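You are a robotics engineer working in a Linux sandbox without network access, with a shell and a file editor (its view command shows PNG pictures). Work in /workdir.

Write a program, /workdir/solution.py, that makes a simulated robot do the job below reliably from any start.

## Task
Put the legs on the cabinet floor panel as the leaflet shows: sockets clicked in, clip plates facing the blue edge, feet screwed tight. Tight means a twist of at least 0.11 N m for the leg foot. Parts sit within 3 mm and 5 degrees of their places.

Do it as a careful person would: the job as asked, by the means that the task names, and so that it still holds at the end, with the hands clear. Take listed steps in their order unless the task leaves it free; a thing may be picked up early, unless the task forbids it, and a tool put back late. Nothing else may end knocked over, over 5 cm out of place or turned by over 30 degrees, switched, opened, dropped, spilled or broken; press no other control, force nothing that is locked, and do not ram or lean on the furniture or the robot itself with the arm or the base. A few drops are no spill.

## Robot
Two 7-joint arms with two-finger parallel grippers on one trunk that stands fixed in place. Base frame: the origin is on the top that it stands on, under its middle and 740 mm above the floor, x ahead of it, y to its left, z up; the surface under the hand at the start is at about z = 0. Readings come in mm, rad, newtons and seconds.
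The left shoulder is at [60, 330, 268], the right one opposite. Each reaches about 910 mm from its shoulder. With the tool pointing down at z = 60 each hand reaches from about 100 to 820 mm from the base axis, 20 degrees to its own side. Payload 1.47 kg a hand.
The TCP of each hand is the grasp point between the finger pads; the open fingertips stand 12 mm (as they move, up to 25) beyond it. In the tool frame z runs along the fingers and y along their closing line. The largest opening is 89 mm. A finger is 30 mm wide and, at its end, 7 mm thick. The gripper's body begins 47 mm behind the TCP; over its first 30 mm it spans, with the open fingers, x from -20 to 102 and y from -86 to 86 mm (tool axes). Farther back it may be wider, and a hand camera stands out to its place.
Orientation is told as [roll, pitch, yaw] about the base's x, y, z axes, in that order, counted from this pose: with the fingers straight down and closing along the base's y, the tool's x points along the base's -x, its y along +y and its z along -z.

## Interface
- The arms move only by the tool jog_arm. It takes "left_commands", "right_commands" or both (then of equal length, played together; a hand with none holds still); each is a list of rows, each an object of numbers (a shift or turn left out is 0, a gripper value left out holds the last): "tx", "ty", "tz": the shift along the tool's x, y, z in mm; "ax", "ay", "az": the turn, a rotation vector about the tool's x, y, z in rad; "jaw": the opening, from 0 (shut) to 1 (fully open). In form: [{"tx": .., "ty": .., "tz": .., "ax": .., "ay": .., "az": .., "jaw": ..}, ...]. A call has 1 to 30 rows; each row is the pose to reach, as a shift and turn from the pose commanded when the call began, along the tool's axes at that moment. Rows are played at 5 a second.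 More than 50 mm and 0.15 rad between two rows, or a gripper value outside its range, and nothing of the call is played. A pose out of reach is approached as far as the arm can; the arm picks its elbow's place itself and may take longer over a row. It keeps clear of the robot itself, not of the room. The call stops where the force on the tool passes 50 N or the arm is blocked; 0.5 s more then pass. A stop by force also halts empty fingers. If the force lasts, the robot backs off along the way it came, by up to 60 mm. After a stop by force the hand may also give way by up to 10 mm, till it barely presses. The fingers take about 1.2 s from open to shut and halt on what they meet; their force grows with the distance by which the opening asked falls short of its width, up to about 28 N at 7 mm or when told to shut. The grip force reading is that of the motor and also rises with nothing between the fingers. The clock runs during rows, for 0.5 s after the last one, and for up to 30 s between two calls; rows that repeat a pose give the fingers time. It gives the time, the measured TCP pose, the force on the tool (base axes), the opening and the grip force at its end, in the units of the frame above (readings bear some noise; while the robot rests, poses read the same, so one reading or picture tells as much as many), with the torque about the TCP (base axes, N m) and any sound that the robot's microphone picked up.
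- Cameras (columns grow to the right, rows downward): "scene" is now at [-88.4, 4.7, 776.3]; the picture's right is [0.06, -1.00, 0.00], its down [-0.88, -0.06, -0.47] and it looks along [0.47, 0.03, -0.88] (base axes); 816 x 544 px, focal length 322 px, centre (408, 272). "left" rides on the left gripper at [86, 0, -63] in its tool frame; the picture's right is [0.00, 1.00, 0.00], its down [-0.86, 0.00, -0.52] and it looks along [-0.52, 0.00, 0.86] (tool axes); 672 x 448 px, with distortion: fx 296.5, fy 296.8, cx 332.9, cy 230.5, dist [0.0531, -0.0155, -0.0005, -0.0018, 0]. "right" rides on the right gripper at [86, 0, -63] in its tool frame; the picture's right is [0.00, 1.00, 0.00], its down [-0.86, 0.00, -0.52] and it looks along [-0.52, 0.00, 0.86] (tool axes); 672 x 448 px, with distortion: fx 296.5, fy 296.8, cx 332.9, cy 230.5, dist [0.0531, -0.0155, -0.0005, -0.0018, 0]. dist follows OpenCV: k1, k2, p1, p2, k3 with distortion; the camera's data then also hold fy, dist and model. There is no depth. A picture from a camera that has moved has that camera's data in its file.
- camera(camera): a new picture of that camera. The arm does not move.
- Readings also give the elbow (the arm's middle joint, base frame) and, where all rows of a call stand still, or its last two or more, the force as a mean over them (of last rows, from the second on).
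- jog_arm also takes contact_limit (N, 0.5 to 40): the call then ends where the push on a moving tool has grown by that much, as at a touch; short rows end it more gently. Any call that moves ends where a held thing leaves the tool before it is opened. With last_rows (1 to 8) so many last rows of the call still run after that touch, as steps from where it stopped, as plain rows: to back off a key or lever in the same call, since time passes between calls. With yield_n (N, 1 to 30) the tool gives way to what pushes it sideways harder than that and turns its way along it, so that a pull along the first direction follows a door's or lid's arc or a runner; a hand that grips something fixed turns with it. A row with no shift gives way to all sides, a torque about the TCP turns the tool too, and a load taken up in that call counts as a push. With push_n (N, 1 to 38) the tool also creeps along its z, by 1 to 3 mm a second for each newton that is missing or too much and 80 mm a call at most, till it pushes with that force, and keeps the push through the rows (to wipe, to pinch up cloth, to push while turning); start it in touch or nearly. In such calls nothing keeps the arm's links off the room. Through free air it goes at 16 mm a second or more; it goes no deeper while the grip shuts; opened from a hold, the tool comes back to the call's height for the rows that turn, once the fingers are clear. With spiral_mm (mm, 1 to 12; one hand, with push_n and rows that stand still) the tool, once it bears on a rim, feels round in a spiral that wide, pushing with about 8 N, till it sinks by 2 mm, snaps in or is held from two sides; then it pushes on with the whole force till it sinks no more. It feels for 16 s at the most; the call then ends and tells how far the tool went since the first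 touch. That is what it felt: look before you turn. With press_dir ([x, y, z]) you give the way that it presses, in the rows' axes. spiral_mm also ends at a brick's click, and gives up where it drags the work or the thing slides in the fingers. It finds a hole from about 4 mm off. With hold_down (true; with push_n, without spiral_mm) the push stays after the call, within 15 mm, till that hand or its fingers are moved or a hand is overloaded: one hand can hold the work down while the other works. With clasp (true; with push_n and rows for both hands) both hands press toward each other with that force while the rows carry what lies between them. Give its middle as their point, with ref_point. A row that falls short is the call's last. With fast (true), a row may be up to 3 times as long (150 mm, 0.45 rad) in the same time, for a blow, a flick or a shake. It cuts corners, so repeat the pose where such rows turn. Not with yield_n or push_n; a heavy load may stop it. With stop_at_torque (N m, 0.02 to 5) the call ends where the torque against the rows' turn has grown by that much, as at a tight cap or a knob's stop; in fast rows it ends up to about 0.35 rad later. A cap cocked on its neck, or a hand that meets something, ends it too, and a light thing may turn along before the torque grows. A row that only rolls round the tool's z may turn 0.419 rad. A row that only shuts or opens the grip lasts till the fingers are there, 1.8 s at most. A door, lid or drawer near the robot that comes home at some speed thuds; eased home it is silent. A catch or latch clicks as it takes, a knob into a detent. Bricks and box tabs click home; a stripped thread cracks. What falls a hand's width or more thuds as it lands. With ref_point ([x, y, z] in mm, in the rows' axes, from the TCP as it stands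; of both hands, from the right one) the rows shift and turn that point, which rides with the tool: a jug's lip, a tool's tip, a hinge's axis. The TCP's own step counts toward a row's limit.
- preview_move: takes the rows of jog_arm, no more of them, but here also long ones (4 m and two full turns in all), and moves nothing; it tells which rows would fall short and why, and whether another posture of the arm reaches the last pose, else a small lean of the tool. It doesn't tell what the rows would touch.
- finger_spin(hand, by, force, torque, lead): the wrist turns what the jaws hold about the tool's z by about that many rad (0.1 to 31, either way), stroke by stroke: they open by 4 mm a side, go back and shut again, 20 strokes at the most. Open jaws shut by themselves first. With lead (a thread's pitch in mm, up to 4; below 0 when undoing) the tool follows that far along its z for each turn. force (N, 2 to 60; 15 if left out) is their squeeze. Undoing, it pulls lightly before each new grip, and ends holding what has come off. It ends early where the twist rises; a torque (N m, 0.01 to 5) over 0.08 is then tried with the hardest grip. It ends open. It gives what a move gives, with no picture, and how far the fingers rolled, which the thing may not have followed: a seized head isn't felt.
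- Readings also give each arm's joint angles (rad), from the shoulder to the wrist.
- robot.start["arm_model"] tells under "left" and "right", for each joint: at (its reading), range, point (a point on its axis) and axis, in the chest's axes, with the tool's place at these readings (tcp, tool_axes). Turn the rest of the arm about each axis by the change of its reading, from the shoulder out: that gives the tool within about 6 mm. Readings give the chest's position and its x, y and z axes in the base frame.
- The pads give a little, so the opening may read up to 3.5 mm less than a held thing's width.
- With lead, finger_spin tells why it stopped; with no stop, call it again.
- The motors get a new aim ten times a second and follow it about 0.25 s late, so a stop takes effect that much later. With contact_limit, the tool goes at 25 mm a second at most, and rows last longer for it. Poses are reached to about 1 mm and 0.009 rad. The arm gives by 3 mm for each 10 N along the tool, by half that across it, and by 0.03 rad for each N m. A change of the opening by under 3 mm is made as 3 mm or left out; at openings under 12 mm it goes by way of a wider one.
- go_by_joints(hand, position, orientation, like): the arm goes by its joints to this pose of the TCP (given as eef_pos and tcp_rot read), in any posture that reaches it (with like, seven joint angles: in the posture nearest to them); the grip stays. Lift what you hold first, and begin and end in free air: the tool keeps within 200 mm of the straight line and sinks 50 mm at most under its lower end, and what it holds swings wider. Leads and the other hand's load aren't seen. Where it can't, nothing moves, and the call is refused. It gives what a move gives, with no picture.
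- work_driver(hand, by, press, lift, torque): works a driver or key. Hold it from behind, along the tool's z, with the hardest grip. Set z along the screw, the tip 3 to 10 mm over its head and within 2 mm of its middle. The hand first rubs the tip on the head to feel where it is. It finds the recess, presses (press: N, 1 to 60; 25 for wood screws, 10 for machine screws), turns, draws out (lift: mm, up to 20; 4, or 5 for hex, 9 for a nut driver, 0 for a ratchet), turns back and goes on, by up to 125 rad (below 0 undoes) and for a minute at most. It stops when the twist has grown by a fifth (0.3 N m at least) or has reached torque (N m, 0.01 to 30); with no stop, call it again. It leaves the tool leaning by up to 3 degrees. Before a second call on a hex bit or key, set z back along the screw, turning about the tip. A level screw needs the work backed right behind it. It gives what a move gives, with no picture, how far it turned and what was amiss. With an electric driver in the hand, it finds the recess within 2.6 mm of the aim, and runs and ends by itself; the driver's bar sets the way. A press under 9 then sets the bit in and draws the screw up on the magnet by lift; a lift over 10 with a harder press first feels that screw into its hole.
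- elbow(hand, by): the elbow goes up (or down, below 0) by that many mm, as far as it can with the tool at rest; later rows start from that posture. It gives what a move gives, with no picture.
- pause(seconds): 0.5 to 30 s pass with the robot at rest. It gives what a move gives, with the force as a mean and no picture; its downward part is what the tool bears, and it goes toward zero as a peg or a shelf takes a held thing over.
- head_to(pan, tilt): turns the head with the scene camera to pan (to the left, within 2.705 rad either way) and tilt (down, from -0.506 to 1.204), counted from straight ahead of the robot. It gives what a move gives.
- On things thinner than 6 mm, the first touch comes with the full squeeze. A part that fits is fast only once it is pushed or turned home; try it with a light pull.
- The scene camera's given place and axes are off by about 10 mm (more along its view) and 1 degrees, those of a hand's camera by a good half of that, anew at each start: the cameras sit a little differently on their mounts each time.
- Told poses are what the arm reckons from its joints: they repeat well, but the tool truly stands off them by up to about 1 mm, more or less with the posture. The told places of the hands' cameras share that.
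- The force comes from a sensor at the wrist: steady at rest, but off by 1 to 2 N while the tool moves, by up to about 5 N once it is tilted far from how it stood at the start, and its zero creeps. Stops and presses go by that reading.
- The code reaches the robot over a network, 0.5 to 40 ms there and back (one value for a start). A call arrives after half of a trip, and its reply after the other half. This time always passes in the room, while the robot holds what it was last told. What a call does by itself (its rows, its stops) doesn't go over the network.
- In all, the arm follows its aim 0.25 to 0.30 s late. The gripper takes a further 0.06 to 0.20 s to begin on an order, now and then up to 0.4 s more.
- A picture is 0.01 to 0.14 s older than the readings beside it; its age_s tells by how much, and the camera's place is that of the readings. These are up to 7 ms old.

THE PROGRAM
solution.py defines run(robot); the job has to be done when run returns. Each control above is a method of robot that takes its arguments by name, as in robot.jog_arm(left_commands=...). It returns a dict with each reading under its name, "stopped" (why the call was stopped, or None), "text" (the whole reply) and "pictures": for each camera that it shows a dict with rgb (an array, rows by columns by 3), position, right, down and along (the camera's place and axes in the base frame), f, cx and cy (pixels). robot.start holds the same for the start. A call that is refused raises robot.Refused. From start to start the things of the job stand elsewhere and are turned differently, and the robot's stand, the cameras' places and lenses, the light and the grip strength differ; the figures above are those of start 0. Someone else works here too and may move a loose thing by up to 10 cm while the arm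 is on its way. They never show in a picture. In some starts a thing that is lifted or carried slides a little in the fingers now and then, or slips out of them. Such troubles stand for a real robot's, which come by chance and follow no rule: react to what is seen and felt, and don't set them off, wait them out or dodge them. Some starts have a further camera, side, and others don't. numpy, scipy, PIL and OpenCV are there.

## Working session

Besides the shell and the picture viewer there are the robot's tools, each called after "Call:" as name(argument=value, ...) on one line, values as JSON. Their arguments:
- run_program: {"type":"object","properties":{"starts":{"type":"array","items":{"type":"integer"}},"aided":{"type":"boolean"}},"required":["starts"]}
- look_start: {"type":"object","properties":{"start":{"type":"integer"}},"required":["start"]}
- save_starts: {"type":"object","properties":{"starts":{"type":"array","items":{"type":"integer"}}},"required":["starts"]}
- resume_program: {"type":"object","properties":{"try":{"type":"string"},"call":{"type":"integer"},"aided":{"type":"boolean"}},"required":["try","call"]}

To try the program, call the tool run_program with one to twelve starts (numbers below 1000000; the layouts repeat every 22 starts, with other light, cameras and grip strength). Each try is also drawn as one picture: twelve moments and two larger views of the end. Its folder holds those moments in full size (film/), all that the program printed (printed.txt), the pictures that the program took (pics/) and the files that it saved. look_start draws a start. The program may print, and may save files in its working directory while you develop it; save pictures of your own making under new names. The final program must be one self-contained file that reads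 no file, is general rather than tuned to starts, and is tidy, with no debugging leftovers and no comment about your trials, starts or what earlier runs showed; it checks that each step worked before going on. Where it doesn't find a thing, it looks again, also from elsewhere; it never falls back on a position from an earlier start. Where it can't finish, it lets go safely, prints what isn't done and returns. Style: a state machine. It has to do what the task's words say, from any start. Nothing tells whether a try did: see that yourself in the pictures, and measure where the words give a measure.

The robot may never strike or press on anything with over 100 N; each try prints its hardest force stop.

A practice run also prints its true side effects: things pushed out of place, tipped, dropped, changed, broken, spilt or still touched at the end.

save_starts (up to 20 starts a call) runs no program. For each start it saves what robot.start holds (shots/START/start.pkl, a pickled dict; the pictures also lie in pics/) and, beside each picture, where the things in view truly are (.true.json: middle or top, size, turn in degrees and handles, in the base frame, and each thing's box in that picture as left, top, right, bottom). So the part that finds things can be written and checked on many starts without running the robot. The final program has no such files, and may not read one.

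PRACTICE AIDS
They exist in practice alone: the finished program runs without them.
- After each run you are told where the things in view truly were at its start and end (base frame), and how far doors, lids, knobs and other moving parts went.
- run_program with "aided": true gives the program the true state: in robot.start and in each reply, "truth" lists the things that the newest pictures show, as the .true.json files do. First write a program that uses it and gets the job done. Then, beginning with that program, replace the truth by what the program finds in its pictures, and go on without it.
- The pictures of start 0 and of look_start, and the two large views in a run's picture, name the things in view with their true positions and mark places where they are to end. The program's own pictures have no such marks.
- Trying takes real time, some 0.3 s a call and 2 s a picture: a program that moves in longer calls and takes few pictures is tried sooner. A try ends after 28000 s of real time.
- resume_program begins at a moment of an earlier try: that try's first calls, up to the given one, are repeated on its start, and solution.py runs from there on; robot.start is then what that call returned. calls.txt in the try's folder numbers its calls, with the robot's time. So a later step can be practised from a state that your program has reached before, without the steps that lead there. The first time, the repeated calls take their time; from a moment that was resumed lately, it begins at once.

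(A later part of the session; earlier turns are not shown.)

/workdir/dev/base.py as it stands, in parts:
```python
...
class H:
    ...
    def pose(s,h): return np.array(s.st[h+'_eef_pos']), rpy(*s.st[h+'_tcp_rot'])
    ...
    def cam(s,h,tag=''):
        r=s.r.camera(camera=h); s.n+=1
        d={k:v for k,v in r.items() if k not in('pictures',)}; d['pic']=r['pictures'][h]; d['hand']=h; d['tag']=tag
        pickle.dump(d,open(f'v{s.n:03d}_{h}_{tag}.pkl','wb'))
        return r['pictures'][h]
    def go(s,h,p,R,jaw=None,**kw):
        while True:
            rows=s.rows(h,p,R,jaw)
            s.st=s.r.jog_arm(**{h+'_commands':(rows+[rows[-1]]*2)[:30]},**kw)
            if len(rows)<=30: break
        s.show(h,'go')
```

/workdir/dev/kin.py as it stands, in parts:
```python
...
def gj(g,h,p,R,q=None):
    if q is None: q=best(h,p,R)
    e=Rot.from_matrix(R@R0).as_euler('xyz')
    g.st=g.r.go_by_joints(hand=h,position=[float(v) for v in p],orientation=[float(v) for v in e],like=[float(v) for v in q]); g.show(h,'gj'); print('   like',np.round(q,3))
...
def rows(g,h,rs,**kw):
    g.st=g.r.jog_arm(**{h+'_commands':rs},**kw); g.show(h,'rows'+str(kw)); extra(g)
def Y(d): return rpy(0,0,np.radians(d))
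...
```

```bash
cd /workdir; cat runs/013_start0/printed.txt | grep -v "like\|took" | sed 's/F \[.*op /op /' | cut -c1-260
```

```text
gj t 3.5 right [284.6, -460.3, 300.2] [0.0, 0.0, 2.618] op None
lean 120 25 180 [-0.52 -0.46 -0.    3.08  0.    0.96  0.  ]
gj t 4.8 right [211.0, -417.0, 157.2] [-0.002, -0.436, 2.619] op None
   PREVIEW [ 164. -390.   40.] every row is in reach
lean 105 30 180 [-0.52 -0.4   0.    3.06  0.    1.01  0.  ]
gj t 5.7 right [207.4, -415.2, 152.6] [-0.005, -0.522, 2.622] op None
   PREVIEW [ 151. -382.   40.] every row is in reach
lean 95 35 180 [-0.52 -0.32  0.    3.02  0.    1.05  0.  ]
gj t 6.6 right [206.9, -414.6, 146.4] [0.004, -0.609, 2.616] op None
   PREVIEW [ 142. -378.   40.] every row is in reach
lean 105 30 90 [-0.52 -0.4   0.    3.06  0.    1.01  1.57]
gj t 9.1 right [207.2, -414.8, 152.4] [0.522, 0.0, 1.049] op None
   PREVIEW [ 151. -382.   40.] right hand would fall short: row 5, 6, 7 (row 5: the arm would meet the robot's body; short by 7.0 mm and 0.0 rad; no clear posture reaches the last pose from here)
lean 105 40 180 [-0.52 -0.16 -0.    2.92  0.    1.09  0.  ]
gj t 11.7 right [223.5, -424.4, 139.2] [0.0, -0.698, 2.616] op None
   PREVIEW [ 151. -382.   40.] every row is in reach
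lean 120 30 20 [-0.52 -0.33 -0.    3.01  0.    0.99  2.79]
gj t 15.6 right [220.6, -422.6, 152.2] [0.194, 0.491, -0.122] op None
   PREVIEW [ 164. -390.   40.] every row is in reach
gj t 19.6 right [285.4, -460.3, 300.2] [0.002, -0.002, 2.616] op None
[-0.52359878 -0.76782206 -0.          2.47120014  0.          1.43821457
  0.        ] [-0.25719284 -0.61755683 -0.14510085  2.49220704  3.05362735 -1.26308387
 -2.96705973]
[-0.52359878 -0.76782206 -0.          2.47120014  0.          1.43821457
  0.        ] [-0.25719284 -0.61755683 -0.14510085  2.49220704  3.05362735 -1.26308387
 -1.3962634 ]
gj t 21.2 right [455.9, -452.2, 417.3] [-0.71, 0.636, 2.363] op None
gj t 22.9 right [440.1, -582.6, 472.5] [-1.291, 0.656, 1.401] op None
gj t 24.6 right [307.2, -607.4, 337.9] [-0.874, 0.384, 0.972] op None
gj t 26.1 right [189.4, -404.9, 259.8] [-0.004, 0.005, 1.047] op None
r 150 yw 90
REFUSED [ 190. -405.  200.] [-0.26 -0.57 -0.16  2.64  3.04 -1.07 -1.4 ] it found no way there; nothing moved
r 150 yw 180
gj t 28.7 right [189.8, -405.0, 199.9] [0.003, -0.002, 2.618] op None
   PREVIEW [ 190. -405.   40.] every row is in reach
r 120 yw 90
REFUSED [ 164. -390.  200.] [-0.18 -0.71 -0.18  2.72  3.01 -1.13 -1.31] it found no way there; nothing moved
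r 120 yw 180
REFUSED [ 164. -390.  200.] [-0.18 -0.71 -0.18  2.72  3.01 -1.13 -2.88] it found no way there; nothing moved
r 105 yw 90
REFUSED [ 151. -382.  200.] [-0.2  -0.78 -0.15  2.76  3.03 -1.16 -1.31] it found no way there; nothing moved
r 105 yw 180
REFUSED [ 151. -382.  200.] [-0.2  -0.78 -0.15  2.76  3.03 -1.16 -2.88] it found no way there; nothing moved
r 98 yw 90
REFUSED [ 145. -379.  200.] [-0.21 -0.81 -0.14  2.77  3.03 -1.17 -1.31] it found no way there; nothing moved
r 98 yw 180
REFUSED [ 145. -379.  200.] [-0.21 -0.81 -0.14  2.77  3.03 -1.17 -2.88] it found no way there; nothing moved
r 90 yw 90
REFUSED [ 138. -375.  200.] [-0.21 -0.84 -0.13  2.79  3.04 -1.19 -1.31] it found no way there; nothing moved
r 90 yw 180
REFUSED [ 138. -375.  200.] [-0.21 -0.84 -0.13  2.79  3.04 -1.19 -2.88] it found no way there; nothing moved
```

```bash
cd /workdir; for r in 009 010; do sed -n '/^def run/,$p' runs/${r}_start0/solution.py; done; cat runs/005_start0/pics/*right.json | head -c 600; ls runs/013_start0/pics
```

```text
def run(robot):
    g=H(robot); h='right'
    g.go(h,[275,-70,200],Y(-90))
    g.go('left',[330,150,200],rpy(0,-0.8,0))
    def showit(tag,z):
        gj(g,h,[400,-100,260],Y(-45)); g.go(h,[450,50,z],Y(-45)); g.cam('left',tag); g.cam(h,tag)
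        g.go(h,[450,50,z],Y(-100)); g.cam('left',tag); g.go(h,[385,-70,z+30],Y(-45))
    gj(g,h,[443,-160,200],Y(-67),); g.cam(h,'leg')
    g.go(h,[443,-160,135],Y(-67),jaw=.7); g.cam(h,'leg')
    g.go(h,[443,-160,75],Y(-67))
    rows(g,h,[{'jaw':0}]); g.cam(h,'legheld')
    g.go(h,[443,-160,220],Y(-67))
    showit('leg',215)
    gj(g,h,[275,-70,200],Y(-90)); g.cam(h,'legheld')
    g.go(h,[275,-70,150],Y(-90)); g.cam(h,'legheld')
    g.go(h,[275,-70,124],Y(-90)); g.cam(h,'legheld')
    rows(g,h,[{'tz':2*k} for k in range(1,16)],contact_limit=4); g.cam(h,'legheld')
    rows(g,h,[{}]*5,push_n=10)
    rows(g,h,[{}]*5,push_n=20)
    rows(g,h,[{}]*5,push_n=30)
    rows(g,h,[{'jaw':.7}])
    rows(g,h,[{}]*3)
    g.go(h,[275,-70,210],Y(-90)); g.cam(h,'legin')
    # clip: ring centre = box centre - 7.5 * normal(70 deg); camera over the open side
    n=np.array([np.cos(np.radians(70)),np.sin(np.radians(70))]); c=np.array([394,-287])-7.5*n
    gj(g,h,[*c,200],Y(-110)); g.cam(h,'clip')
    g.go(h,[*c,80],Y(-110),jaw=.8); g.cam(h,'clip')
    g.go(h,[*c,27],Y(-110))
    rows(g,h,[{'jaw':0}]); g.cam(h,'clipheld')
    g.go(h,[*c,220],Y(-110))
    gj(g,h,[275,-70,220],Y(0)); g.cam(h,'clipheld')
    g.go(h,[275,-70,165],Y(0)); g.cam(h,'clipheld')
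    g.go(h,[275,-70,145],Y(0)); g.cam(h,'clipheld')
    rows(g,h,[{'tz':3*k} for k in range(1,27)],contact_limit=4); g.cam(h,'clipheld')
def run(robot):
    g=H(robot); h='right'
    rows(g,h,[{'tz':-1.5}]*2)
    rows(g,h,[{'jaw':.7}]); g.cam(h,'cliprel')
    g.go(h,[275,-70,190],Y(0)); g.cam(h,'clipon'); tr(g,'toe kick clip',[275,-70])
    gj(g,h,[502,-388,200],Y(-90)); g.cam(h,'foot')
    g.go(h,[502,-388,80],Y(-90),jaw=.9); g.cam(h,'foot')
    g.go(h,[502,-388,43],Y(-90))
    rows(g,h,[{'jaw':0}]); g.cam(h,'footheld')
    g.go(h,[502,-388,220],Y(-90))
    gj(g,h,[400,-100,260],Y(-45)); g.go(h,[450,70,200],Y(-45)); g.cam('left','foot'); g.go(h,[450,70,200],Y(-100)); g.cam('left','foot');g.go(h,[385,-70,230],Y(-45))
    gj(g,h,[275,-70,240],Y(-90)); g.cam(h,'footheld')
    g.go(h,[275,-70,182],Y(-90)); g.cam(h,'footheld')
    rows(g,h,[{'tz':2*k} for k in range(1,21)],contact_limit=4); g.cam(h,'footheld'); tr(g,'leg foot',[275,-70])
    for k in range(3):
        g.st=robot.finger_spin(hand=h,by=6.3,force=15,torque=.15,lead=3); g.show(h,'spin'); extra(g); g.cam(h,'spin'); tr(g,'leg foot',[275,-70])
{"position": [278.2, -143.2, 398.9], "right": [0.001, 1.0, -0.0006], "down": [0.8559, -0.0006, 0.5172], "along": [0.5172, -0.0011, -0.8559], "f": 296.5, "cx": 332.9, "cy": 230.5, "fy": 296.8, "dist": [0.0531, -0.0155, -0.0005, -0.0018, 0], "model": "radial", "age_s": 0.034}{"position": [242.9, 59.7, 362.8], "right": [0.0011, 1.0, -0.0009], "down": [0.8559, -0.0004, 0.5172], "along": [0.5172, -0.0013, -0.8559], "f": 296.5, "cx": 332.9, "cy": 230.5, "fy": 296.8, "dist": [0.0531, -0.0155, -0.0005, -0.0018, 0], "model": "radial", "age_s": 0.037}{"position": [315.9, 99.8, 427.4], "right": [-0.0005,000_left.json
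000_left.png
000_right.json
000_right.png
000_scene.json
000_scene.png
023_scene.json
023_scene.png
035_scene.json
035_scene.png
```

```bash
cd /workdir; cat >> dev/kin.py <<'E'
def tr(g,name,c):
    r=g.r.camera(camera='scene')
    print('   TRUTH',[(t['name'],t['centre'],t['yaw'],t['tilt']) for t in r['truth'] if name in t['name'] and np.hypot(*(np.array(t['centre'][:2])-c))<40])
def down(g,h,d,step=2,**kw):
    n=int(d/step); g.st=g.r.jog_arm(**{h+'_commands':[{'tz':step*k} for k in range(1,n+1)]},**kw)
    return g.st
def brief(g,h,tag):
    s=g.st; print('##',tag,'t',s['t'],s[h+'_eef_pos'],s[h+'_tcp_rot'],'F',s[h+'_contact_force'],'T',s[h+'_ft_torque'],'op',s[h+'_opening'],'stop',s['stopped'],s.get('heard'))
E
cat dev/base.py dev/kin.py > solution.py; cat >> solution.py <<'E'
def run(robot):
    g=H(robot); h='right'; g.show=lambda *a:None
    g.go('left',[330,300,330],Y(0))
    R=Y(-91)
    gj(g,h,[198,-167,200],R); g.go(h,[198,-167,42],R,jaw=.8); rows(g,h,[{'jaw':0}]); g.go(h,[198,-167,120],R)
    R=Y(-90); g.go(h,[275,-70,120],R)
    for dx,dy in ((0,0),(1,0),(2,0),(0,2),(0,-2),(-2,0),(3,0)):
        g.go(h,[275+dx,-70+dy,68],R); down(g,h,24,contact_limit=4); brief(g,h,f'socket {dx} {dy}')
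        g.go(h,[275+dx,-70+dy,70],R)
    g.go(h,[278,-68,68],R); down(g,h,24,contact_limit=4); brief(g,h,f'socket 3 2')
    rows(g,h,[{}]*5,push_n=12,spiral_mm=6); brief(g,h,'spiral'); print(g.st['text'][-400:])
    rows(g,h,[{}]*5,push_n=36); brief(g,h,'push')
    rows(g,h,[{'jaw':.8}]); brief(g,h,'open'); g.go(h,[275,-70,200],R); tr(g,'',[275,-70])
    R=Y(-67)
    gj(g,h,[443,-160,200],R); g.go(h,[443,-160,75],R,jaw=.7); rows(g,h,[{'jaw':0}]); g.go(h,[443,-160,200],R)
    gj(g,h,[275,-70,200],Y(-90))
    for dx,dy,a in ((0,0,0),(1,0,0),(-1,0,0),(0,1,0),(0,-1,0),(2,0,0),(-2,0,0),(0,2,0),(0,-2,0),(0,0,3),(0,0,-3),(0,0,6),(0,0,-6),(0,0,10),(0,0,-10)):
        R=Y(-90+a); g.go(h,[275+dx,-70+dy,124],R); down(g,h,30,contact_limit=4); brief(g,h,f'leg {dx} {dy} {a}')
        g.go(h,[275+dx,-70+dy,126],R)
    R=Y(-90); g.go(h,[278,-68,124],R); down(g,h,30,contact_limit=4); brief(g,h,f'leg 3 2')
    rows(g,h,[{}]*5,push_n=12,spiral_mm=6); brief(g,h,'spiral'); print(g.st['text'][-400:])
    rows(g,h,[{'jaw':.7}]); brief(g,h,'open'); g.go(h,[275,-70,210],R); tr(g,'',[275,-70])
    n=np.array([np.cos(np.radians(70)),np.sin(np.radians(70))]); c=np.array([394,-287])-7.5*n
    gj(g,h,[*c,200],Y(-110)); g.go(h,[*c,35],Y(-110),jaw=.8); rows(g,h,[{'jaw':0}]); brief(g,h,'clip'); g.go(h,[*c,220],Y(-110)); tr(g,'',c)
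    gj(g,h,[275,-70,220],Y(0)); tr(g,'',[275,-70])
    for dx,dy in ((2,0),(0,2),(0,0)):
        g.go(h,[275+dx,-70+dy,150],Y(0)); down(g,h,64,4,contact_limit=4); brief(g,h,f'clip {dx} {dy}'); tr(g,'clip',[275,-70])
        if dx or dy: g.go(h,[275+dx,-70+dy,150],Y(0))
    rows(g,h,[{'jaw':.7}]); g.go(h,[275,-70,210],Y(0)); tr(g,'',[275,-70])
    R=Y(-90); gj(g,h,[502,-388,200],R); g.go(h,[502,-388,43],R,jaw=.9); rows(g,h,[{'jaw':0}]); g.go(h,[502,-388,220],R)
    gj(g,h,[275,-70,220],R)
    for dx,dy in ((0,0),(1,0),(2,0),(3,0),(0,2),(0,-2),(-2,0),(0,4),(2,0)):
        g.go(h,[275+dx,-70+dy,182],R); down(g,h,30,contact_limit=4); brief(g,h,f'foot {dx} {dy}')
        if (dx,dy)!=(2,0) or 1: g.go(h,[275+dx,-70+dy,182],R)
    g.go(h,[276.5,-70,182],R); down(g,h,30,contact_limit=4); brief(g,h,f'foot 1.5')
    g.st=robot.finger_spin(hand=h,by=31,force=20,torque=.3,lead=3); brief(g,h,'spin'); print(g.st['text'][-600:]); tr(g,'',[275,-70])
E
```

```text
(no output)
```

Call:
run_program(starts=[0], aided=true)

```text
start 0: the program ran to its end; ended at 262 s after 147 calls; force stops 0; side effects: none; picture: runs/014_start0/film.png
truly, at the start (base frame, mm): cabinet leg middle [295.0, 476.0, 52.0], turned -79.0 degrees; toe kick clip middle [551.0, 410.0, 10.0], turned 154.0 degrees; cabinet leg middle [443.0, -160.0, 52.0], turned -157.0 degrees; toe kick clip middle [394.0, -287.0, 10.0], turned 160.0 degrees; cabinet leg middle [418.0, 347.0, 52.0], turned 95.0 degrees; cabinet leg middle [64.0, -204.0, 52.0], turned 142.0 degrees; leg socket middle [432.0, 455.0, 18.0], turned 167.0 degrees; leg foot middle [162.0, 393.0, 19.0], turned 163.0 degrees; leg socket middle [198.0, -167.0, 18.0], turned -1.0 degrees; leg foot middle [236.0, -417.0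, 19.0], turned -14.0 degrees; leg socket middle [185.0, 304.0, 18.0], turned 169.0 degrees; leg foot middle [451.0, 577.0, 19.0], turned -92.0 degrees; leg socket middle [549.0, -232.0, 18.0], turned 60.0 degrees; leg foot middle [502.0, -388.0, 19.0], turned -55.0 degrees; leaflet middle [601.0, 108.0, 133.0], turned -90.0 degrees
truly, at the end (base frame, mm): cabinet leg middle [295.0, 476.0, 52.0], turned -79.0 degrees; toe kick clip middle [551.0, 410.0, 10.0], turned 154.0 degrees; cabinet leg middle [218.0, -99.0, 44.0], turned -29.0 degrees; toe kick clip middle [207.0, -107.0, 38.0], turned -13.0 degrees; cabinet leg middle [418.0, 347.0, 52.0], turned 95.0 degrees; cabinet leg middle [64.0, -204.0, 52.0], turned 142.0 degrees; leg socket middle [432.0, 455.0, 18.0], turned 167.0 degrees; leg foot middle [162.0, 393.0, 19.0], turned 163.0 degrees; leg socket middle [275.0, -70.0, 26.0], turned 1.0 degrees; leg foot middle [236.0, -417.0, 19.0], turned -14.0 degrees; leg socket middle [185.0, 304.0, 18.0], turned 169.0 degrees; leg foot middle [451.0, 577.0, 19.0], turned -92.0 degrees; leg socket middle [549.0, -232.0, 18.0], turned 60.0 degrees; leg foot middle [191.0, -145.0, 31.0], turned 178.0 degrees; leaflet middle [601.0, 108.0, 133.0], turned -90.0 degrees
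0, -67.6, 178.0] [0.003, -0.001, -1.569] F [-0.1, 0.2, 1.0] T [-0.06, 0.03, 0.01] op 52.8 stop stopped in row 4 (right hand): the force on the tool changed by as much as was asked; the commanded pose now lies on the row's line, as far along as the tool got None
## foot 0 -2 t 223.3 [275.3, -72.3, 177.7] [-0.005, -0.004, -1.578] F [-0.2, -0.2, 0.6] T [-0.03, -0.02, 0.01] op 52.8 stop stopped in row 4 (right hand): the force on the tool changed by as much as was asked; the commanded pose now lies on the row's line, as far along as the tool got None
## foot -2 0 t 227.2 [273.1, -69.5, 177.8] [-0.005, -0.003, -1.569] F [-0.3, -0.1, 1.0] T [-0.04, 0.02, 0.0] op 52.8 stop stopped in row 5 (right hand): the force on the tool changed by as much as was asked; the commanded pose now lies on the row's line, as far along as the tool got None
## foot 0 4 t 231.1 [275.0, -65.2, 178.0] [0.002, 0.005, -1.569] F [-0.1, 0.0, 0.7] T [-0.07, 0.04, 0.01] op 52.8 stop stopped in row 5 (right hand): the force on the tool changed by as much as was asked; the commanded pose now lies on the row's line, as far along as the tool got None
## foot 2 0 t 234.9 [276.9, -69.8, 177.7] [-0.005, -0.005, -1.569] F [-0.1, 0.3, 0.7] T [-0.08, -0.03, 0.0] op 52.8 stop stopped in row 5 (right hand): the force on the tool changed by as much as was asked; the commanded pose now lies on the row's line, as far along as the tool got None
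## foot 1.5 t 238.7 [277.0, -69.5, 177.8] [0.002, 0.003, -1.569] F [-0.2, 0.1, 0.7] T [-0.1, 0.03, -0.01] op 52.8 stop stopped in row 5 (right hand): the force on the tool changed by as much as was asked; the commanded pose now lies on the row's line, as far along as the tool got None
## spin t 261.5 [276.7, -70.2, 174.3] [0.0, -0.002, -2.625] F [0.1, 0.3, 0.1] T [-0.07, 0.01, 0.0] op 0.0 stop the grip shut on nothing None
 -0.302, 2.347, -0.206, 1.529, -2.786]
left_elbow: [-70.1, 431.9, 516.0]
right_eef_pos: [276.7, -70.2, 174.3]
right_tcp_rot: [0.0, -0.002, -2.625]
right_contact_force: [0.1, 0.3, 0.1]
right_mean force: [0.04, 0.29, 0.16]
right_ft_torque: [-0.07, 0.01, 0.0]
right_opening: 0.0
right_grasp_force: 22.8
right_joint angles: [0.539, -0.4, 0.323, 2.576, 0.152, 0.955, 0.232]
right_elbow: [-6.9, -350.8, 557.1]
chest position: [0.1, -0.0, 268.1]
chest axes: [[1.0, 0.0, 0.0], [0.0, 1.0, 0.0], [0.0, 0.0, 1.0]]
head pan, tilt: [0.065, 1.077]
fingers rolled: 4.189
strokes: 2
stopped: the grip shut on nothing
   TRUTH [('leg socket', [275.0, -70.0, 26.0], 1.0, 0)]
```

```bash
cd /workdir; cat runs/014_start0/printed.txt | grep -v "like\|EXTRA {'stopped': None}" | cut -c1-330
```

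```text
   EXTRA {'stopped': None, 'left_mean force': [0.24, 0.05, -0.08], 'right_mean force': [-0.11, 0.02, 0.49]}
## socket 0 0 t 15.4 [275.4, -69.9, 51.7] [0.002, -0.002, -1.57] F [-0.2, 0.4, 1.0] T [-0.04, 0.0, 0.0] op 46.0 stop stopped in row 11 (right hand): the force on the tool changed by as much as was asked; the commanded pose now lies on the row's line, as far along as the tool got None
## socket 1 0 t 20.3 [275.7, -69.9, 51.6] [-0.007, -0.002, -1.57] F [-0.4, 0.2, 1.3] T [-0.03, 0.02, 0.01] op 46.0 stop stopped in row 10 (right hand): the force on the tool changed by as much as was asked; the commanded pose now lies on the row's line, as far along as the tool got None
## socket 2 0 t 24.4 [276.1, -69.9, 60.2] [0.0, 0.007, -1.571] F [-0.7, 0.2, 0.4] T [-0.04, 0.03, 0.02] op 46.0 stop stopped in row 6 (right hand): the force on the tool changed by as much as was asked; the commanded pose now lies on the row's line, as far along as the tool got None
## socket 0 2 t 28.5 [275.5, -67.8, 60.8] [0.0, -0.002, -1.571] F [0.2, 0.0, 0.5] T [0.02, -0.01, 0.0] op 46.0 stop stopped in row 6 (right hand): the force on the tool changed by as much as was asked; the commanded pose now lies on the row's line, as far along as the tool got None
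## socket 0 -2 t 32.6 [275.4, -70.6, 59.5] [0.0, 0.002, -1.571] F [-0.3, 3.3, -0.7] T [0.08, 0.05, 0.0] op 46.0 stop stopped in row 6 (right hand): the force on the tool changed by as much as was asked; the commanded pose now lies on the row's line, as far along as the tool got None
## socket -2 0 t 36.8 [274.1, -69.3, 60.3] [0.002, 0.002, -1.571] F [2.1, -0.1, 1.0] T [-0.06, -0.13, 0.0] op 46.0 stop stopped in row 7 (right hand): the force on the tool changed by as much as was asked; the commanded pose now lies on the row's line, as far along as the tool got None
## socket 3 0 t 40.9 [278.3, -69.7, 61.1] [0.0, -0.007, -1.571] F [0.0, 0.2, 0.3] T [0.0, 0.01, 0.0] op 46.0 stop stopped in row 6 (right hand): the force on the tool changed by as much as was asked; the commanded pose now lies on the row's line, as far along as the tool got None
## socket 3 2 t 45.0 [278.7, -67.3, 61.1] [0.0, 0.002, -1.571] F [0.0, -0.1, 0.7] T [-0.07, 0.0, 0.0] op 46.0 stop stopped in row 6 (right hand): the force on the tool changed by as much as was asked; the commanded pose now lies on the row's line, as far along as the tool got None
   EXTRA {'stopped': None, 'left_mean force': [0.43, -0.17, -0.12], 'right_mean force': [0.08, 0.25, 7.38], 'the right tool went since the first touch': [-3.2, 0.6, -5.7]}
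## spiral t 62.1 [275.9, -66.3, 55.4] [-0.033, 0.009, -1.538] F [1.9, -1.0, 6.2] T [0.17, -0.09, 0.08] op 46.0 stop None None
g: 46.0
right_grasp_force: 27.7
right_joint angles: [0.817, -0.066, 0.059, 2.695, 0.068, 0.531, -0.789]
right_elbow: [79.9, -303.8, 564.1]
right joints allow a turn about the tool's z of: [3.84, -2.269]
the right tool went since the first touch: [-3.2, 0.6, -5.7]
chest position: [0.1, -0.0, 268.1]
chest axes: [[1.0, 0.0, 0.0001], [0.0, 1.0, 0.0], [-0.0001, 0.0, 1.0]]
head pan, tilt: [0.065, 1.077]
   EXTRA {'stopped': None, 'left_mean force': [0.39, -0.12, -0.08], 'right_mean force': [-1.99, -11.77, 25.82], 'heard': 'snap'}
## push t 63.7 [275.5, -68.6, 46.9] [-0.024, -0.004, -1.543] F [-4.8, -15.6, 35.1] T [-0.34, -0.33, -0.02] op 46.0 stop None snap
   EXTRA {'stopped': None, 'left_mean force': [0.42, -0.09, -0.03], 'right_mean force': [-0.35, 0.11, 0.5]}
## open t 65.3 [275.4, -68.8, 46.9] [-0.028, -0.004, -1.543] F [-0.1, 0.2, 0.4] T [-0.04, -0.01, 0.01] op 70.8 stop None None
   TRUTH [('leg socket', [275.0, -70.0, 26.0], 1.0, 0)]
   EXTRA {'stopped': None, 'left_mean force': [0.39, 0.03, -0.04], 'right_mean force': [-0.13, 0.17, 0.43]}
## leg 0 0 0 t 78.3 [275.7, -69.8, 117.3] [-0.002, 0.0, -1.569] F [-0.6, 0.3, 0.2] T [0.06, 0.05, 0.02] op 37.6 stop stopped in row 5 (right hand): the force on the tool changed by as much as was asked; the commanded pose now lies on the row's line, as far along as the tool got None
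## leg 1 0 0 t 82.2 [275.8, -69.7, 117.5] [0.002, 0.0, -1.573] F [-0.6, 0.1, 0.1] T [-0.04, 0.04, 0.0] op 37.6 stop stopped in row 5 (right hand): the force on the tool changed by as much as was asked; the commanded pose now lies on the row's line, as far along as the tool got None
## leg -1 0 0 t 86.3 [275.2, -69.5, 116.7] [-0.004, 0.002, -1.564] F [0.3, 0.3, 1.0] T [-0.03, -0.06, 0.02] op 37.6 stop stopped in row 6 (right hand): the force on the tool changed by as much as was asked; the commanded pose now lies on the row's line, as far along as the tool got None
## leg 0 1 0 t 90.2 [275.8, -68.6, 117.5] [0.003, -0.002, -1.572] F [-0.8, -0.4, 0.4] T [-0.02, -0.01, 0.02] op 37.6 stop stopped in row 5 (right hand): the force on the tool changed by as much as was asked; the commanded pose now lies on the row's line, as far along as the tool got None
## leg 0 -1 0 t 94.3 [275.6, -70.3, 117.8] [-0.005, 0.003, -1.571] F [-0.6, 2.0, 0.9] T [0.13, 0.0, 0.01] op 37.6 stop stopped in row 6 (right hand): the force on the tool changed by as much as was asked; the commanded pose now lies on the row's line, as far along as the tool got None
## leg 2 0 0 t 98.2 [276.6, -69.7, 118.1] [-0.007, 0.003, -1.571] F [-0.4, 0.2, 0.2] T [0.01, 0.05, 0.0] op 37.6 stop stopped in row 5 (right hand): the force on the tool changed by as much as was asked; the commanded pose now lies on the row's line, as far along as the tool got None
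## leg -2 0 0 t 102.1 [272.5, -70.2, 118.7] [-0.003, 0.003, -1.564] F [-0.1, 0.0, 0.9] T [-0.05, 0.02, 0.0] op 37.6 stop stopped in row 5 (right hand): the force on the tool changed by as much as was asked; the commanded pose now lies on the row's line, as far along as the tool got None
## leg 0 2 0 t 106.1 [275.1, -68.6, 117.3] [-0.004, -0.007, -1.572] F [-0.1, -1.0, 0.3] T [-0.01, 0.02, 0.01] op 37.6 stop stopped in row 6 (right hand): the force on the tool changed by as much as was asked; the commanded pose now lies on the row's line, as far along as the tool got None
## leg 0 -2 0 t 110.0 [275.7, -72.0, 118.5] [-0.005, 0.003, -1.572] F [-0.4, 0.0, 0.7] T [-0.03, -0.03, 0.0] op 37.6 stop stopped in row 5 (right hand): the force on the tool changed by as much as was asked; the commanded pose now lies on the row's line, as far along as the tool got None
## leg 0 0 3 t 114.2 [275.2, -69.1, 116.4] [-0.003, -0.003, -1.515] F [-0.1, 0.5, 0.9] T [0.01, 0.01, 0.01] op 37.6 stop stopped in row 7 (right hand): the force on the tool changed by as much as was asked; the commanded pose now lies on the row's line, as far along as the tool got None
## leg 0 0 -3 t 118.2 [274.9, -68.9, 117.4] [0.003, -0.003, -1.625] F [-0.7, 0.4, 0.3] T [-0.08, -0.01, 0.0] op 37.6 stop stopped in row 6 (right hand): the force on the tool changed by as much as was asked; the commanded pose now lies on the row's line, as far along as the tool got None
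## leg 0 0 6 t 122.4 [275.1, -69.9, 116.0] [0.0, 0.004, -1.464] F [-0.6, -0.1, 0.3] T [0.03, 0.01, 0.01] op 37.6 stop stopped in row 6 (right hand): the force on the tool changed by as much as was asked; the commanded pose now lies on the row's line, as far along as the tool got None
## leg 0 0 -6 t 126.5 [275.6, -69.3, 118.1] [-0.005, -0.004, -1.679] F [-0.6, 0.5, 0.3] T [-0.02, 0.05, 0.01] op 37.6 stop stopped in row 5 (right hand): the force on the tool changed by as much as was asked; the commanded pose now lies on the row's line, as far along as the tool got None
## leg 0 0 10 t 132.2 [275.2, -69.7, 101.7] [0.002, 0.005, -1.402] F [0.1, -0.3, 0.9] T [-0.03, 0.04, 0.0] op 37.6 stop stopped in row 14 (right hand): the force on the tool changed by as much as was asked; the commanded pose now lies on the row's line, as far along as the tool got None
## leg 0 0 -10 t 136.6 [275.5, -69.7, 118.4] [-0.002, -0.002, -1.747] F [0.1, 0.0, 0.7] T [-0.04, 0.04, 0.0] op 37.6 stop stopped in row 5 (right hand): the force on the tool changed by as much as was asked; the commanded pose now lies on the row's line, as far along as the tool got None
## leg 3 2 t 140.7 [278.5, -68.2, 118.8] [-0.002, 0.005, -1.567] F [0.0, -0.1, 0.8] T [-0.02, -0.02, 0.0] op 37.6 stop stopped in row 5 (right hand): the force on the tool changed by as much as was asked; the commanded pose now lies on the row's line, as far along as the tool got None
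   EXTRA {'stopped': None, 'left_mean force': [0.4, 0.29, -0.01], 'right_mean force': [0.25, 0.07, 7.59], 'the right tool went since the first touch': [-4.7, -2.4, -2.3]}
## spiral t 157.9 [273.9, -70.2, 116.4] [0.009, 0.003, -1.492] F [4.1, 2.2, 6.5] T [0.09, -0.22, 0.06] op 37.6 stop None None
 37.6
right_grasp_force: 27.7
right_joint angles: [0.812, -0.276, 0.073, 2.679, 0.024, 0.728, -0.785]
right_elbow: [36.8, -348.1, 563.9]
right joints allow a turn about the tool's z of: [4.538, -2.443]
the right tool went since the first touch: [-4.7, -2.4, -2.3]
chest position: [0.1, -0.0, 268.1]
chest axes: [[1.0, 0.0, 0.0001], [0.0, 1.0, 0.0], [-0.0001, 0.0, 1.0]]
head pan, tilt: [0.065, 1.077]
   EXTRA {'stopped': None, 'left_mean force': [0.41, 0.3, 0.0], 'right_mean force': [0.07, 0.0, 0.33]}
## open t 159.7 [273.9, -70.2, 116.4] [0.009, 0.003, -1.492] F [0.1, -0.2, 0.1] T [0.01, 0.0, 0.0] op 62.4 stop None None
   TRUTH [('cabinet leg', [275.0, -70.0, 78.0], -179.0, 0), ('leg socket', [275.0, -70.0, 26.0], 1.0, 0)]
   EXTRA {'stopped': None, 'left_mean force': [0.33, 0.31, 0.04], 'right_mean force': [0.06, -0.24, 0.32]}
## clip t 166.5 [390.7, -294.1, 35.4] [0.0, -0.004, -1.922] F [0.1, -0.4, 0.2] T [0.05, 0.02, 0.0] op 48.0 stop None None
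   TRUTH [('toe kick clip', [394.0, -287.0, 195.0], 160.0, 0)]
   TRUTH [('cabinet leg', [275.0, -70.0, 78.0], -179.0, 0), ('toe kick clip', [267.0, -70.0, 195.0], -90.0, 0), ('leg socket', [275.0, -70.0, 26.0], 1.0, 0)]
## clip 2 0 t 175.7 [276.3, -70.3, 86.5] [-0.002, 0.003, 0.002] F [0.0, 0.4, 0.1] T [-0.07, 0.0, 0.0] op 48.0 stop None None
   TRUTH [('toe kick clip', [268.0, -70.0, 61.0], -90.0, 0)]
## clip 0 2 t 179.8 [275.4, -67.8, 138.9] [-0.004, -0.005, 0.004] F [0.0, -0.2, 0.6] T [-0.06, -0.01, 0.0] op 48.0 stop stopped in row 5 (right hand): the force on the tool changed by as much as was asked; the commanded pose now lies on the row's line, as far along as the tool got None
   TRUTH [('toe kick clip', [268.0, -68.0, 114.0], -90.0, 1)]
## clip 0 0 t 185.9 [275.3, -69.4, 86.0] [0.004, -0.004, 0.004] F [0.3, 0.1, 0.3] T [-0.02, 0.04, 0.01] op 48.0 stop None None
   TRUTH [('toe kick clip', [267.0, -69.0, 61.0], -90.0, 1)]
   EXTRA {'stopped': None, 'left_mean force': [0.33, 0.28, 0.16], 'right_mean force': [0.0, 0.1, 0.26]}
   TRUTH [('cabinet leg', [275.0, -70.0, 78.0], -179.0, 0), ('toe kick clip', [268.0, -70.0, 53.0], -93.0, 0), ('leg socket', [275.0, -70.0, 26.0], 1.0, 0)]
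   EXTRA {'stopped': None, 'left_mean force': [0.39, 0.24, 0.13], 'right_mean force': [-0.09, 0.21, 0.14]}
## foot 0 0 t 204.5 [275.1, -69.7, 158.0] [0.002, -0.003, -1.571] F [-0.2, 0.0, 0.8] T [-0.04, 0.04, -0.01] op 52.8 stop stopped in row 14 (right hand): the force on the tool changed by as much as was asked; the commanded pose now lies on the row's line, as far along as the tool got None
## foot 1 0 t 208.3 [276.8, -69.3, 177.9] [-0.005, 0.005, -1.569] F [0.0, 0.0, 0.9] T [0.0, -0.01, 0.0] op 52.8 stop stopped in row 5 (right hand): the force on the tool changed by as much as was asked; the commanded pose now lies on the row's line, as far along as the tool got None
## foot 2 0 t 212.1 [277.7, -69.6, 177.8] [0.003, -0.004, -1.569] F [-0.2, 0.0, 0.7] T [-0.07, -0.01, 0.0] op 52.8 stop stopped in row 5 (right hand): the force on the tool changed by as much as was asked; the commanded pose now lies on the row's line, as far along as the tool got None
## foot 3 0 t 215.9 [278.1, -69.6, 177.8] [0.004, -0.002, -1.569] F [-0.3, 0.0, 1.0] T [-0.02, -0.01, 0.0] op 52.8 stop stopped in row 5 (right hand): the force on the tool changed by as much as was asked; the commanded pose now lies on the row's line, as far along as the tool got None
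## foot 0 2 t 219.6 [275.0, -67.6, 178.0] [0.003, -0.001, -1.569] F [-0.1, 0.2, 1.0] T [-0.06, 0.03, 0.01] op 52.8 stop stopped in row 4 (right hand): the force on the tool changed by as much as was asked; the commanded pose now lies on the row's line, as far along as the tool got None
## foot 0 -2 t 223.3 [275.3, -72.3, 177.7] [-0.005, -0.004, -1.578] F [-0.2, -0.2, 0.6] T [-0.03, -0.02, 0.01] op 52.8 stop stopped in row 4 (right hand): the force on the tool changed by as much as was asked; the commanded pose now lies on the row's line, as far along as the tool got None
## foot -2 0 t 227.2 [273.1, -69.5, 177.8] [-0.005, -0.003, -1.569] F [-0.3, -0.1, 1.0] T [-0.04, 0.02, 0.0] op 52.8 stop stopped in row 5 (right hand): the force on the tool changed by as much as was asked; the commanded pose now lies on the row's line, as far along as the tool got None
## foot 0 4 t 231.1 [275.0, -65.2, 178.0] [0.002, 0.005, -1.569] F [-0.1, 0.0, 0.7] T [-0.07, 0.04, 0.01] op 52.8 stop stopped in row 5 (right hand): the force on the tool changed by as much as was asked; the commanded pose now lies on the row's line, as far along as the tool got None
## foot 2 0 t 234.9 [276.9, -69.8, 177.7] [-0.005, -0.005, -1.569] F [-0.1, 0.3, 0.7] T [-0.08, -0.03, 0.0] op 52.8 stop stopped in row 5 (right hand): the force on the tool changed by as much as was asked; the commanded pose now lies on the row's line, as far along as the tool got None
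## foot 1.5 t 238.7 [277.0, -69.5, 177.8] [0.002, 0.003, -1.569] F [-0.2, 0.1, 0.7] T [-0.1, 0.03, -0.01] op 52.8 stop stopped in row 5 (right hand): the force on the tool changed by as much as was asked; the commanded pose now lies on the row's line, as far along as the tool got None
## spin t 261.5 [276.7, -70.2, 174.3] [0.0, -0.002, -2.625] F [0.1, 0.3, 0.1] T [-0.07, 0.01, 0.0] op 0.0 stop the grip shut on nothing None
 -0.302, 2.347, -0.206, 1.529, -2.786]
left_elbow: [-70.1, 431.9, 516.0]
right_eef_pos: [276.7, -70.2, 174.3]
right_tcp_rot: [0.0, -0.002, -2.625]
right_contact_force: [0.1, 0.3, 0.1]
right_mean force: [0.04, 0.29, 0.16]
right_ft_torque: [-0.07, 0.01, 0.0]
right_opening: 0.0
right_grasp_force: 22.8
right_joint angles: [0.539, -0.4, 0.323, 2.576, 0.152, 0.955, 0.232]
right_elbow: [-6.9, -350.8, 557.1]
chest position: [0.1, -0.0, 268.1]
chest axes: [[1.0, 0.0, 0.0], [0.0, 1.0, 0.0], [0.0, 0.0, 1.0]]
head pan, tilt: [0.065, 1.077]
fingers rolled: 4.189
strokes: 2
stopped: the grip shut on nothing
   TRUTH [('leg socket', [275.0, -70.0, 26.0], 1.0, 0)]
```

```bash
cd /workdir; ls runs/014_start0/film; tail -5 runs/014_start0/calls.txt; grep -n "" runs/014_start0/calls.txt | sed -n '1,12p;30,50p'
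```

```text
00_0s.png
01_17s.png
02_39s.png
03_67s.png
04_85s.png
05_106s.png
06_126s.png
07_161s.png
08_176s.png
09_189s.png
10_235s.png
11_262s.png
143 236.1 s jog_arm
144 237.2 s jog_arm
145 238.7 s jog_arm
146 261.5 s finger_spin
147 261.5 s camera
1:1 1.8 s jog_arm
2:2 4.5 s go_by_joints
3:3 6.3 s jog_arm
4:4 8.4 s jog_arm
5:5 9.8 s jog_arm
6:6 11.4 s jog_arm
7:7 12.7 s jog_arm
8:8 15.4 s jog_arm
9:9 16.6 s jog_arm
10:10 17.7 s jog_arm
11:11 20.3 s jog_arm
12:12 21.5 s jog_arm
30:30 62.1 s jog_arm
31:31 63.7 s jog_arm
32:32 65.3 s jog_arm
33:33 67.1 s jog_arm
34:34 67.1 s camera
35:35 68.9 s go_by_joints
36:36 70.5 s jog_arm
37:37 72.1 s jog_arm
38:38 73.7 s jog_arm
39:39 75.4 s go_by_joints
40:40 76.8 s jog_arm
41:41 78.3 s jog_arm
42:42 79.5 s jog_arm
43:43 80.7 s jog_arm
44:44 82.2 s jog_arm
45:45 83.3 s jog_arm
46:46 84.5 s jog_arm
47:47 86.3 s jog_arm
48:48 87.5 s jog_arm
49:49 88.7 s jog_arm
50:50 90.2 s jog_arm
```

View /workdir/runs/014_start0/film.png

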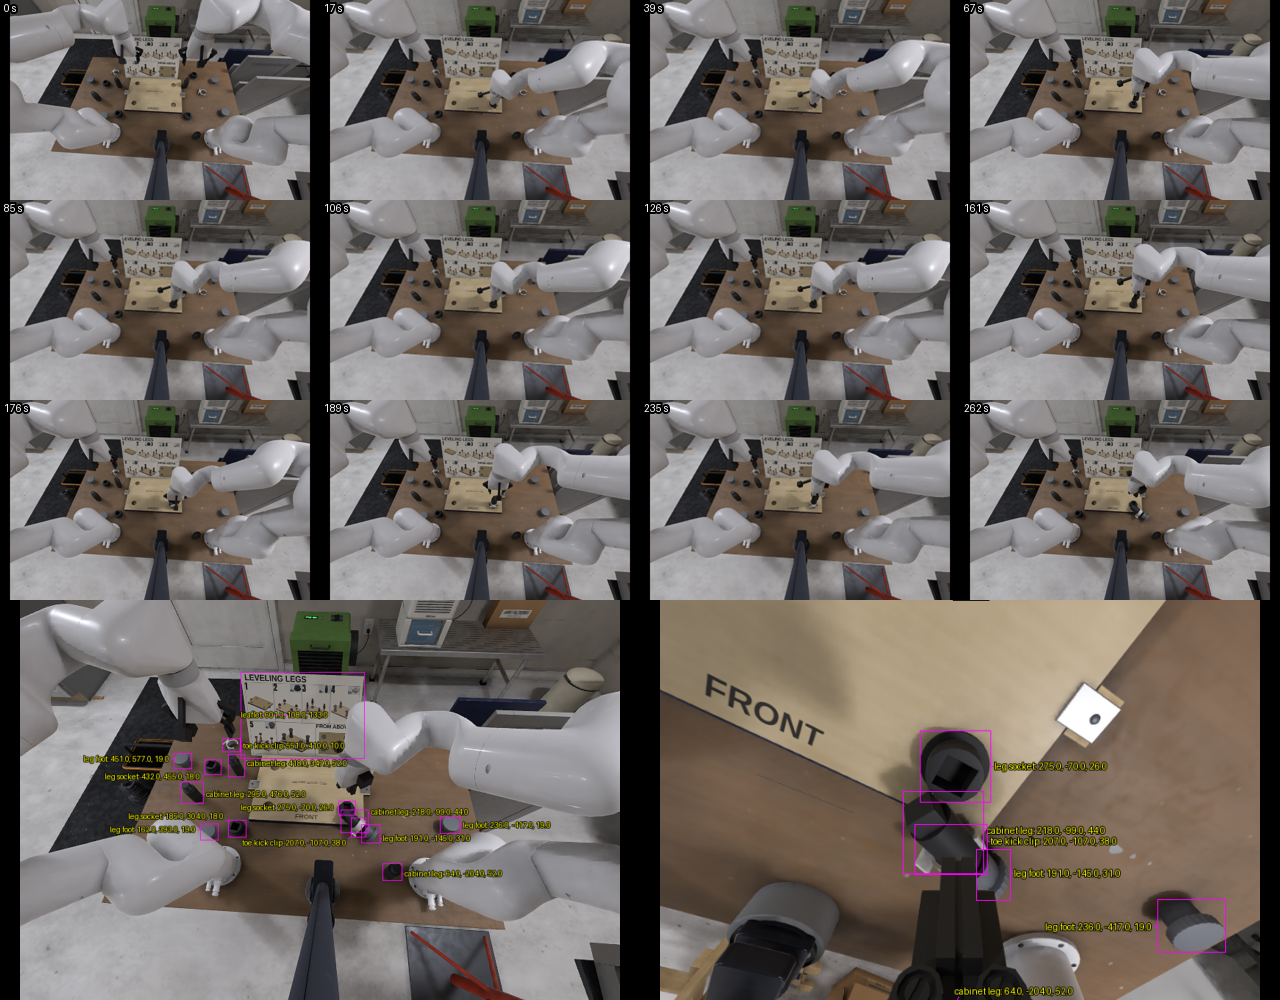

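```bash
cd /workdir; sed -i "s/'stop',s\['stopped'\],s.get('heard'))/'mean',s.get(h+'_mean force'),'stop',bool(s['stopped']),s.get('heard'))/; s/; extra(g)$//" dev/kin.py; cat dev/base.py dev/kin.py > solution.py; cat >> solution.py <<'E'
def run(robot):
    g=H(robot); h='right'; g.show=lambda *a:None
    R=Y(-90)
    for dx,dy in ((1.5,0),(0,2),(-2,0),(0,-2.5)):
        g.go(h,[275+dx,-70+dy,66],R); brief(g,h,'at'); down(g,h,12.1,1,contact_limit=14); brief(g,h,f'socket {dx} {dy}')
        g.go(h,[275+dx,-70+dy,70],R)
    for dx,dy in ((3,0),(0,3),(-3,0),(0,-3)):
        g.go(h,[275+dx,-70+dy,66],R); down(g,h,12.1,1,contact_limit=3); brief(g,h,f'socket {dx} {dy}')
        rows(g,h,[{'tz':3}]*4); brief(g,h,'pressed')
        g.go(h,[275+dx,-70+dy,70],R)
    for dx,dy in ((2,0),(0,-2)):
        g.go(h,[275+dx,-70+dy,66],R); down(g,h,12.1,1,yield_n=1); brief(g,h,f'socket yield {dx} {dy}')
        g.go(h,[275+dx,-70+dy,70],R)
    g.go(h,[275,-70,66],R);down(g,h,24,contact_limit=6)
    rows(g,h,[{}]*5,push_n=36); brief(g,h,'push')
    rows(g,h,[{'jaw':.8}]); brief(g,h,'open'); g.go(h,[275,-70,200],R); tr(g,'',[275,-70])
    R=Y(-67)
    gj(g,h,[443,-160,200],R); g.go(h,[443,-160,75],R,jaw=.7); brief(g,h,'at leg'); rows(g,h,[{'jaw':0}]); brief(g,h,'shut'); tr(g,'leg',[443,-160]); g.go(h,[443,-160,200],R); tr(g,'leg',[443,-160])
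    gj(g,h,[275,-70,200],Y(-90)); tr(g,'leg',[275,-70])
    for dx,dy,a in ((1.5,0,0),(0,1.5,0),(-2,0,0),(0,-2,0),(0,0,4),(0,0,-4),(0,0,8),(0,0,-8),(0,0,14),(0,0,-14),(0,0,0)):
        R=Y(-90+a); g.go(h,[275+dx,-70+dy,122],R); down(g,h,20,1,contact_limit=12); brief(g,h,f'leg {dx} {dy} {a}'); tr(g,'cabinet',[275,-70])
        if (dx,dy,a)!=(0,0,0): g.go(h,[275+dx,-70+dy,126],R)
    rows(g,h,[{'jaw':.7}]); brief(g,h,'open'); g.go(h,[275,-70,210],R); tr(g,'',[275,-70])
    n=np.array([np.cos(np.radians(70)),np.sin(np.radians(70))]); c=np.array([394,-287])-7.5*n+40*n
    R=Y(-110+180)
    R=Y(70-180)
    gj(g,h,[*c,200],R); g.go(h,[*c,27],R,jaw=.8); g.cam(h,'plate'); rows(g,h,[{'jaw':0}]); brief(g,h,'clip'); g.cam(h,'plate'); g.go(h,[*c,220],R); tr(g,'clip',c)
    gj(g,h,[235,-70,220],Y(0)); tr(g,'clip',[275,-70]); g.cam(h,'plate')
    g.go(h,[235,-70,165],Y(0)); g.cam(h,'plate'); down(g,h,104,4,contact_limit=4); brief(g,h,f'clip'); tr(g,'clip',[275,-70]); g.cam(h,'plate')
    rows(g,h,[{'jaw':.7}]); g.go(h,[230,-70,210],Y(0)); tr(g,'',[275,-70])
    R=Y(-90); gj(g,h,[502,-388,200],R); g.go(h,[502,-388,43],R,jaw=.9); rows(g,h,[{'jaw':0}]); g.go(h,[502,-388,220],R)
    gj(g,h,[275,-70,220],R)
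    for dx,dy in ((5,0),(4,0),(0,3),(3,0),(0,2),(2,0),(1,0),(0,0)):
        g.go(h,[275+dx,-70+dy,180],R); down(g,h,28,1,contact_limit=8); brief(g,h,f'foot {dx} {dy}')
        if g.pose(h)[0][2]<165: break
        g.go(h,[275+dx,-70+dy,182],R)
    tr(g,'',[275,-70])
    g.st=robot.finger_spin(hand=h,by=31,force=20,torque=.3,lead=3); brief(g,h,'spin'); print(g.st['text'][-100:]); tr(g,'',[275,-70])
E
```

```text
(no output)
```

Call:
resume_program(try="014_start0", call=6, aided=true)

```text
start 0: the program ran to its end; ended at 212 s after 122 calls; force stops 0; side effects: none; picture: runs/015_start0/film.png
truly, at the start (base frame, mm): cabinet leg middle [295.0, 476.0, 52.0], turned -79.0 degrees; toe kick clip middle [551.0, 410.0, 10.0], turned 154.0 degrees; cabinet leg middle [443.0, -160.0, 52.0], turned -157.0 degrees; toe kick clip middle [394.0, -287.0, 10.0], turned 160.0 degrees; cabinet leg middle [418.0, 347.0, 52.0], turned 95.0 degrees; cabinet leg middle [64.0, -204.0, 52.0], turned 142.0 degrees; leg socket middle [432.0, 455.0, 18.0], turned 167.0 degrees; leg foot middle [162.0, 393.0, 19.0], turned 163.0 degrees; leg socket middle [198.0, -167.0, 18.0], turned -1.0 degrees; leg foot middle [236.0, -417.0, 19.0], turned -14.0 degrees; leg socket middle [185.0, 304.0, 18.0], turned 169.0 degrees; leg foot middle [451.0, 577.0, 19.0], turned -92.0 degrees; leg socket middle [549.0, -232.0, 18.0], turned 60.0 degrees; leg foot middle [502.0, -388.0, 19.0], turned -55.0 degrees; leaflet middle [601.0, 108.0, 133.0], turned -90.0 degrees
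truly, at the end (base frame, mm): cabinet leg middle [295.0, 476.0, 52.0], turned -79.0 degrees; toe kick clip middle [551.0, 410.0, 10.0], turned 154.0 degrees; cabinet leg middle [250.0, -176.0, 23.0], turned 166.0 degrees; toe kick clip middle [135.0, -82.0, 10.0], turned -60.0 degrees; cabinet leg middle [418.0, 347.0, 52.0], turned 95.0 degrees; cabinet leg middle [64.0, -204.0, 52.0], turned 142.0 degrees; leg socket middle [432.0, 455.0, 18.0], turned 167.0 degrees; leg foot middle [162.0, 393.0, 19.0], turned 163.0 degrees; leg socket middle [275.0, -70.0, 27.0], turned -7.0 degrees; leg foot middle [236.0, -417.0, 19.0], turned -14.0 degrees; leg socket middle [185.0, 304.0, 18.0], turned 169.0 degrees; leg foot middle [451.0, 577.0, 19.0], turned -92.0 degrees; leg socket middle [549.0, -232.0, 18.0], turned 60.0 degrees; leg foot middle [282.0, -72.0, 63.0], turned 63.0 degrees; leaflet middle [601.0, 108.0, 133.0], turned -90.0 degrees
 -1.433] F [0.3, 0.1, 2.4] T [0.01, 0.01, -0.01] op 38.0 mean None stop True None
   TRUTH [('cabinet leg', [276.0, -69.0, 96.0], -173.0, 1)]
## leg 0 0 -8 t 132.9 [275.2, -70.5, 102.3] [0.0, 0.003, -1.709] F [-0.3, -0.5, 2.0] T [-0.05, 0.0, 0.0] op 38.0 mean None stop False None
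   TRUTH [('cabinet leg', [275.0, -70.0, 80.0], 172.0, 1)]
## leg 0 0 14 t 138.2 [275.4, -68.8, 118.8] [-0.002, 0.002, -1.326] F [0.3, 0.3, 0.3] T [0.0, 0.01, 0.0] op 38.0 mean None stop True None
   TRUTH [('cabinet leg', [275.0, -69.0, 96.0], -166.0, 1)]
## leg 0 0 -14 t 144.3 [275.5, -70.1, 116.0] [0.003, 0.0, -1.813] F [-0.4, -0.7, 0.9] T [-0.07, 0.0, 0.0] op 38.0 mean None stop True None
   TRUTH [('cabinet leg', [275.0, -70.0, 94.0], 166.0, 1)]
## leg 0 0 0 t 149.7 [275.8, -69.1, 118.5] [0.0, 0.0, -1.576] F [-0.2, -0.2, 2.0] T [-0.01, -0.05, 0.0] op 38.0 mean None stop True None
   TRUTH [('cabinet leg', [276.0, -69.0, 96.0], 179.0, 1)]
## open t 151.1 [275.5, -69.6, 118.0] [-0.002, -0.002, -1.576] F [0.2, 0.1, 0.2] T [-0.03, 0.01, -0.01] op 62.8 mean [-0.04, 0.02, 0.77] stop False None
   TRUTH [('leg socket', [275.0, -70.0, 27.0], -13.0, 0)]
   like [ 0.21  -0.364 -0.     2.487  0.     1.019 -1.012]
## clip t 157.9 [404.5, -255.9, 27.3] [0.0, -0.002, -1.927] F [0.0, -0.2, 0.7] T [0.02, 0.01, 0.0] op 50.0 mean [0.0, -0.13, 0.41] stop False None
   TRUTH [('toe kick clip', [394.0, -286.0, 184.0], 159.0, 27)]
   like [ 0.978 -0.536 -0.     2.559  0.     1.119 -2.163]
   TRUTH [('toe kick clip', [266.0, -70.0, 183.0], -91.0, 27)]
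## clip t 167.6 [236.3, -70.9, 100.6] [-0.002, -0.003, -0.002] F [0.2, -0.1, 0.1] T [0.0, 0.03, 0.01] op 50.0 mean None stop True None
   TRUTH [('toe kick clip', [269.0, -71.0, 66.0], -91.0, 23)]
   TRUTH [('leg socket', [275.0, -70.0, 27.0], -7.0, 0)]
   like [-0.13  -0.048 -0.     2.179  0.     1.01  -1.701]
   like [ 0.88  -0.444 -0.     2.492  0.     1.094 -0.691]
## foot 5 0 t 188.8 [280.8, -70.6, 152.3] [0.0, 0.0, -1.569] F [-0.1, 0.1, 0.1] T [-0.03, -0.03, 0.01] op 52.8 mean None stop False None
   TRUTH [('leg socket', [275.0, -70.0, 27.0], -7.0, 0), ('leg foot', [281.0, -69.0, 127.0], -56.0, 0)]
## spin t 211.6 [280.6, -70.7, 145.9] [0.005, 0.007, -2.629] F [-0.2, 0.3, 0.1] T [-0.06, -0.02, 0.0] op 0.0 mean [-0.18, 0.22, 0.15] stop True None
]]
head pan, tilt: [0.065, 1.077]
fingers rolled: 4.189
strokes: 2
stopped: the grip shut on nothing
   TRUTH [('leg socket', [275.0, -70.0, 27.0], -7.0, 0), ('leg foot', [282.0, -72.0, 63.0], 63.0, 0)]
```

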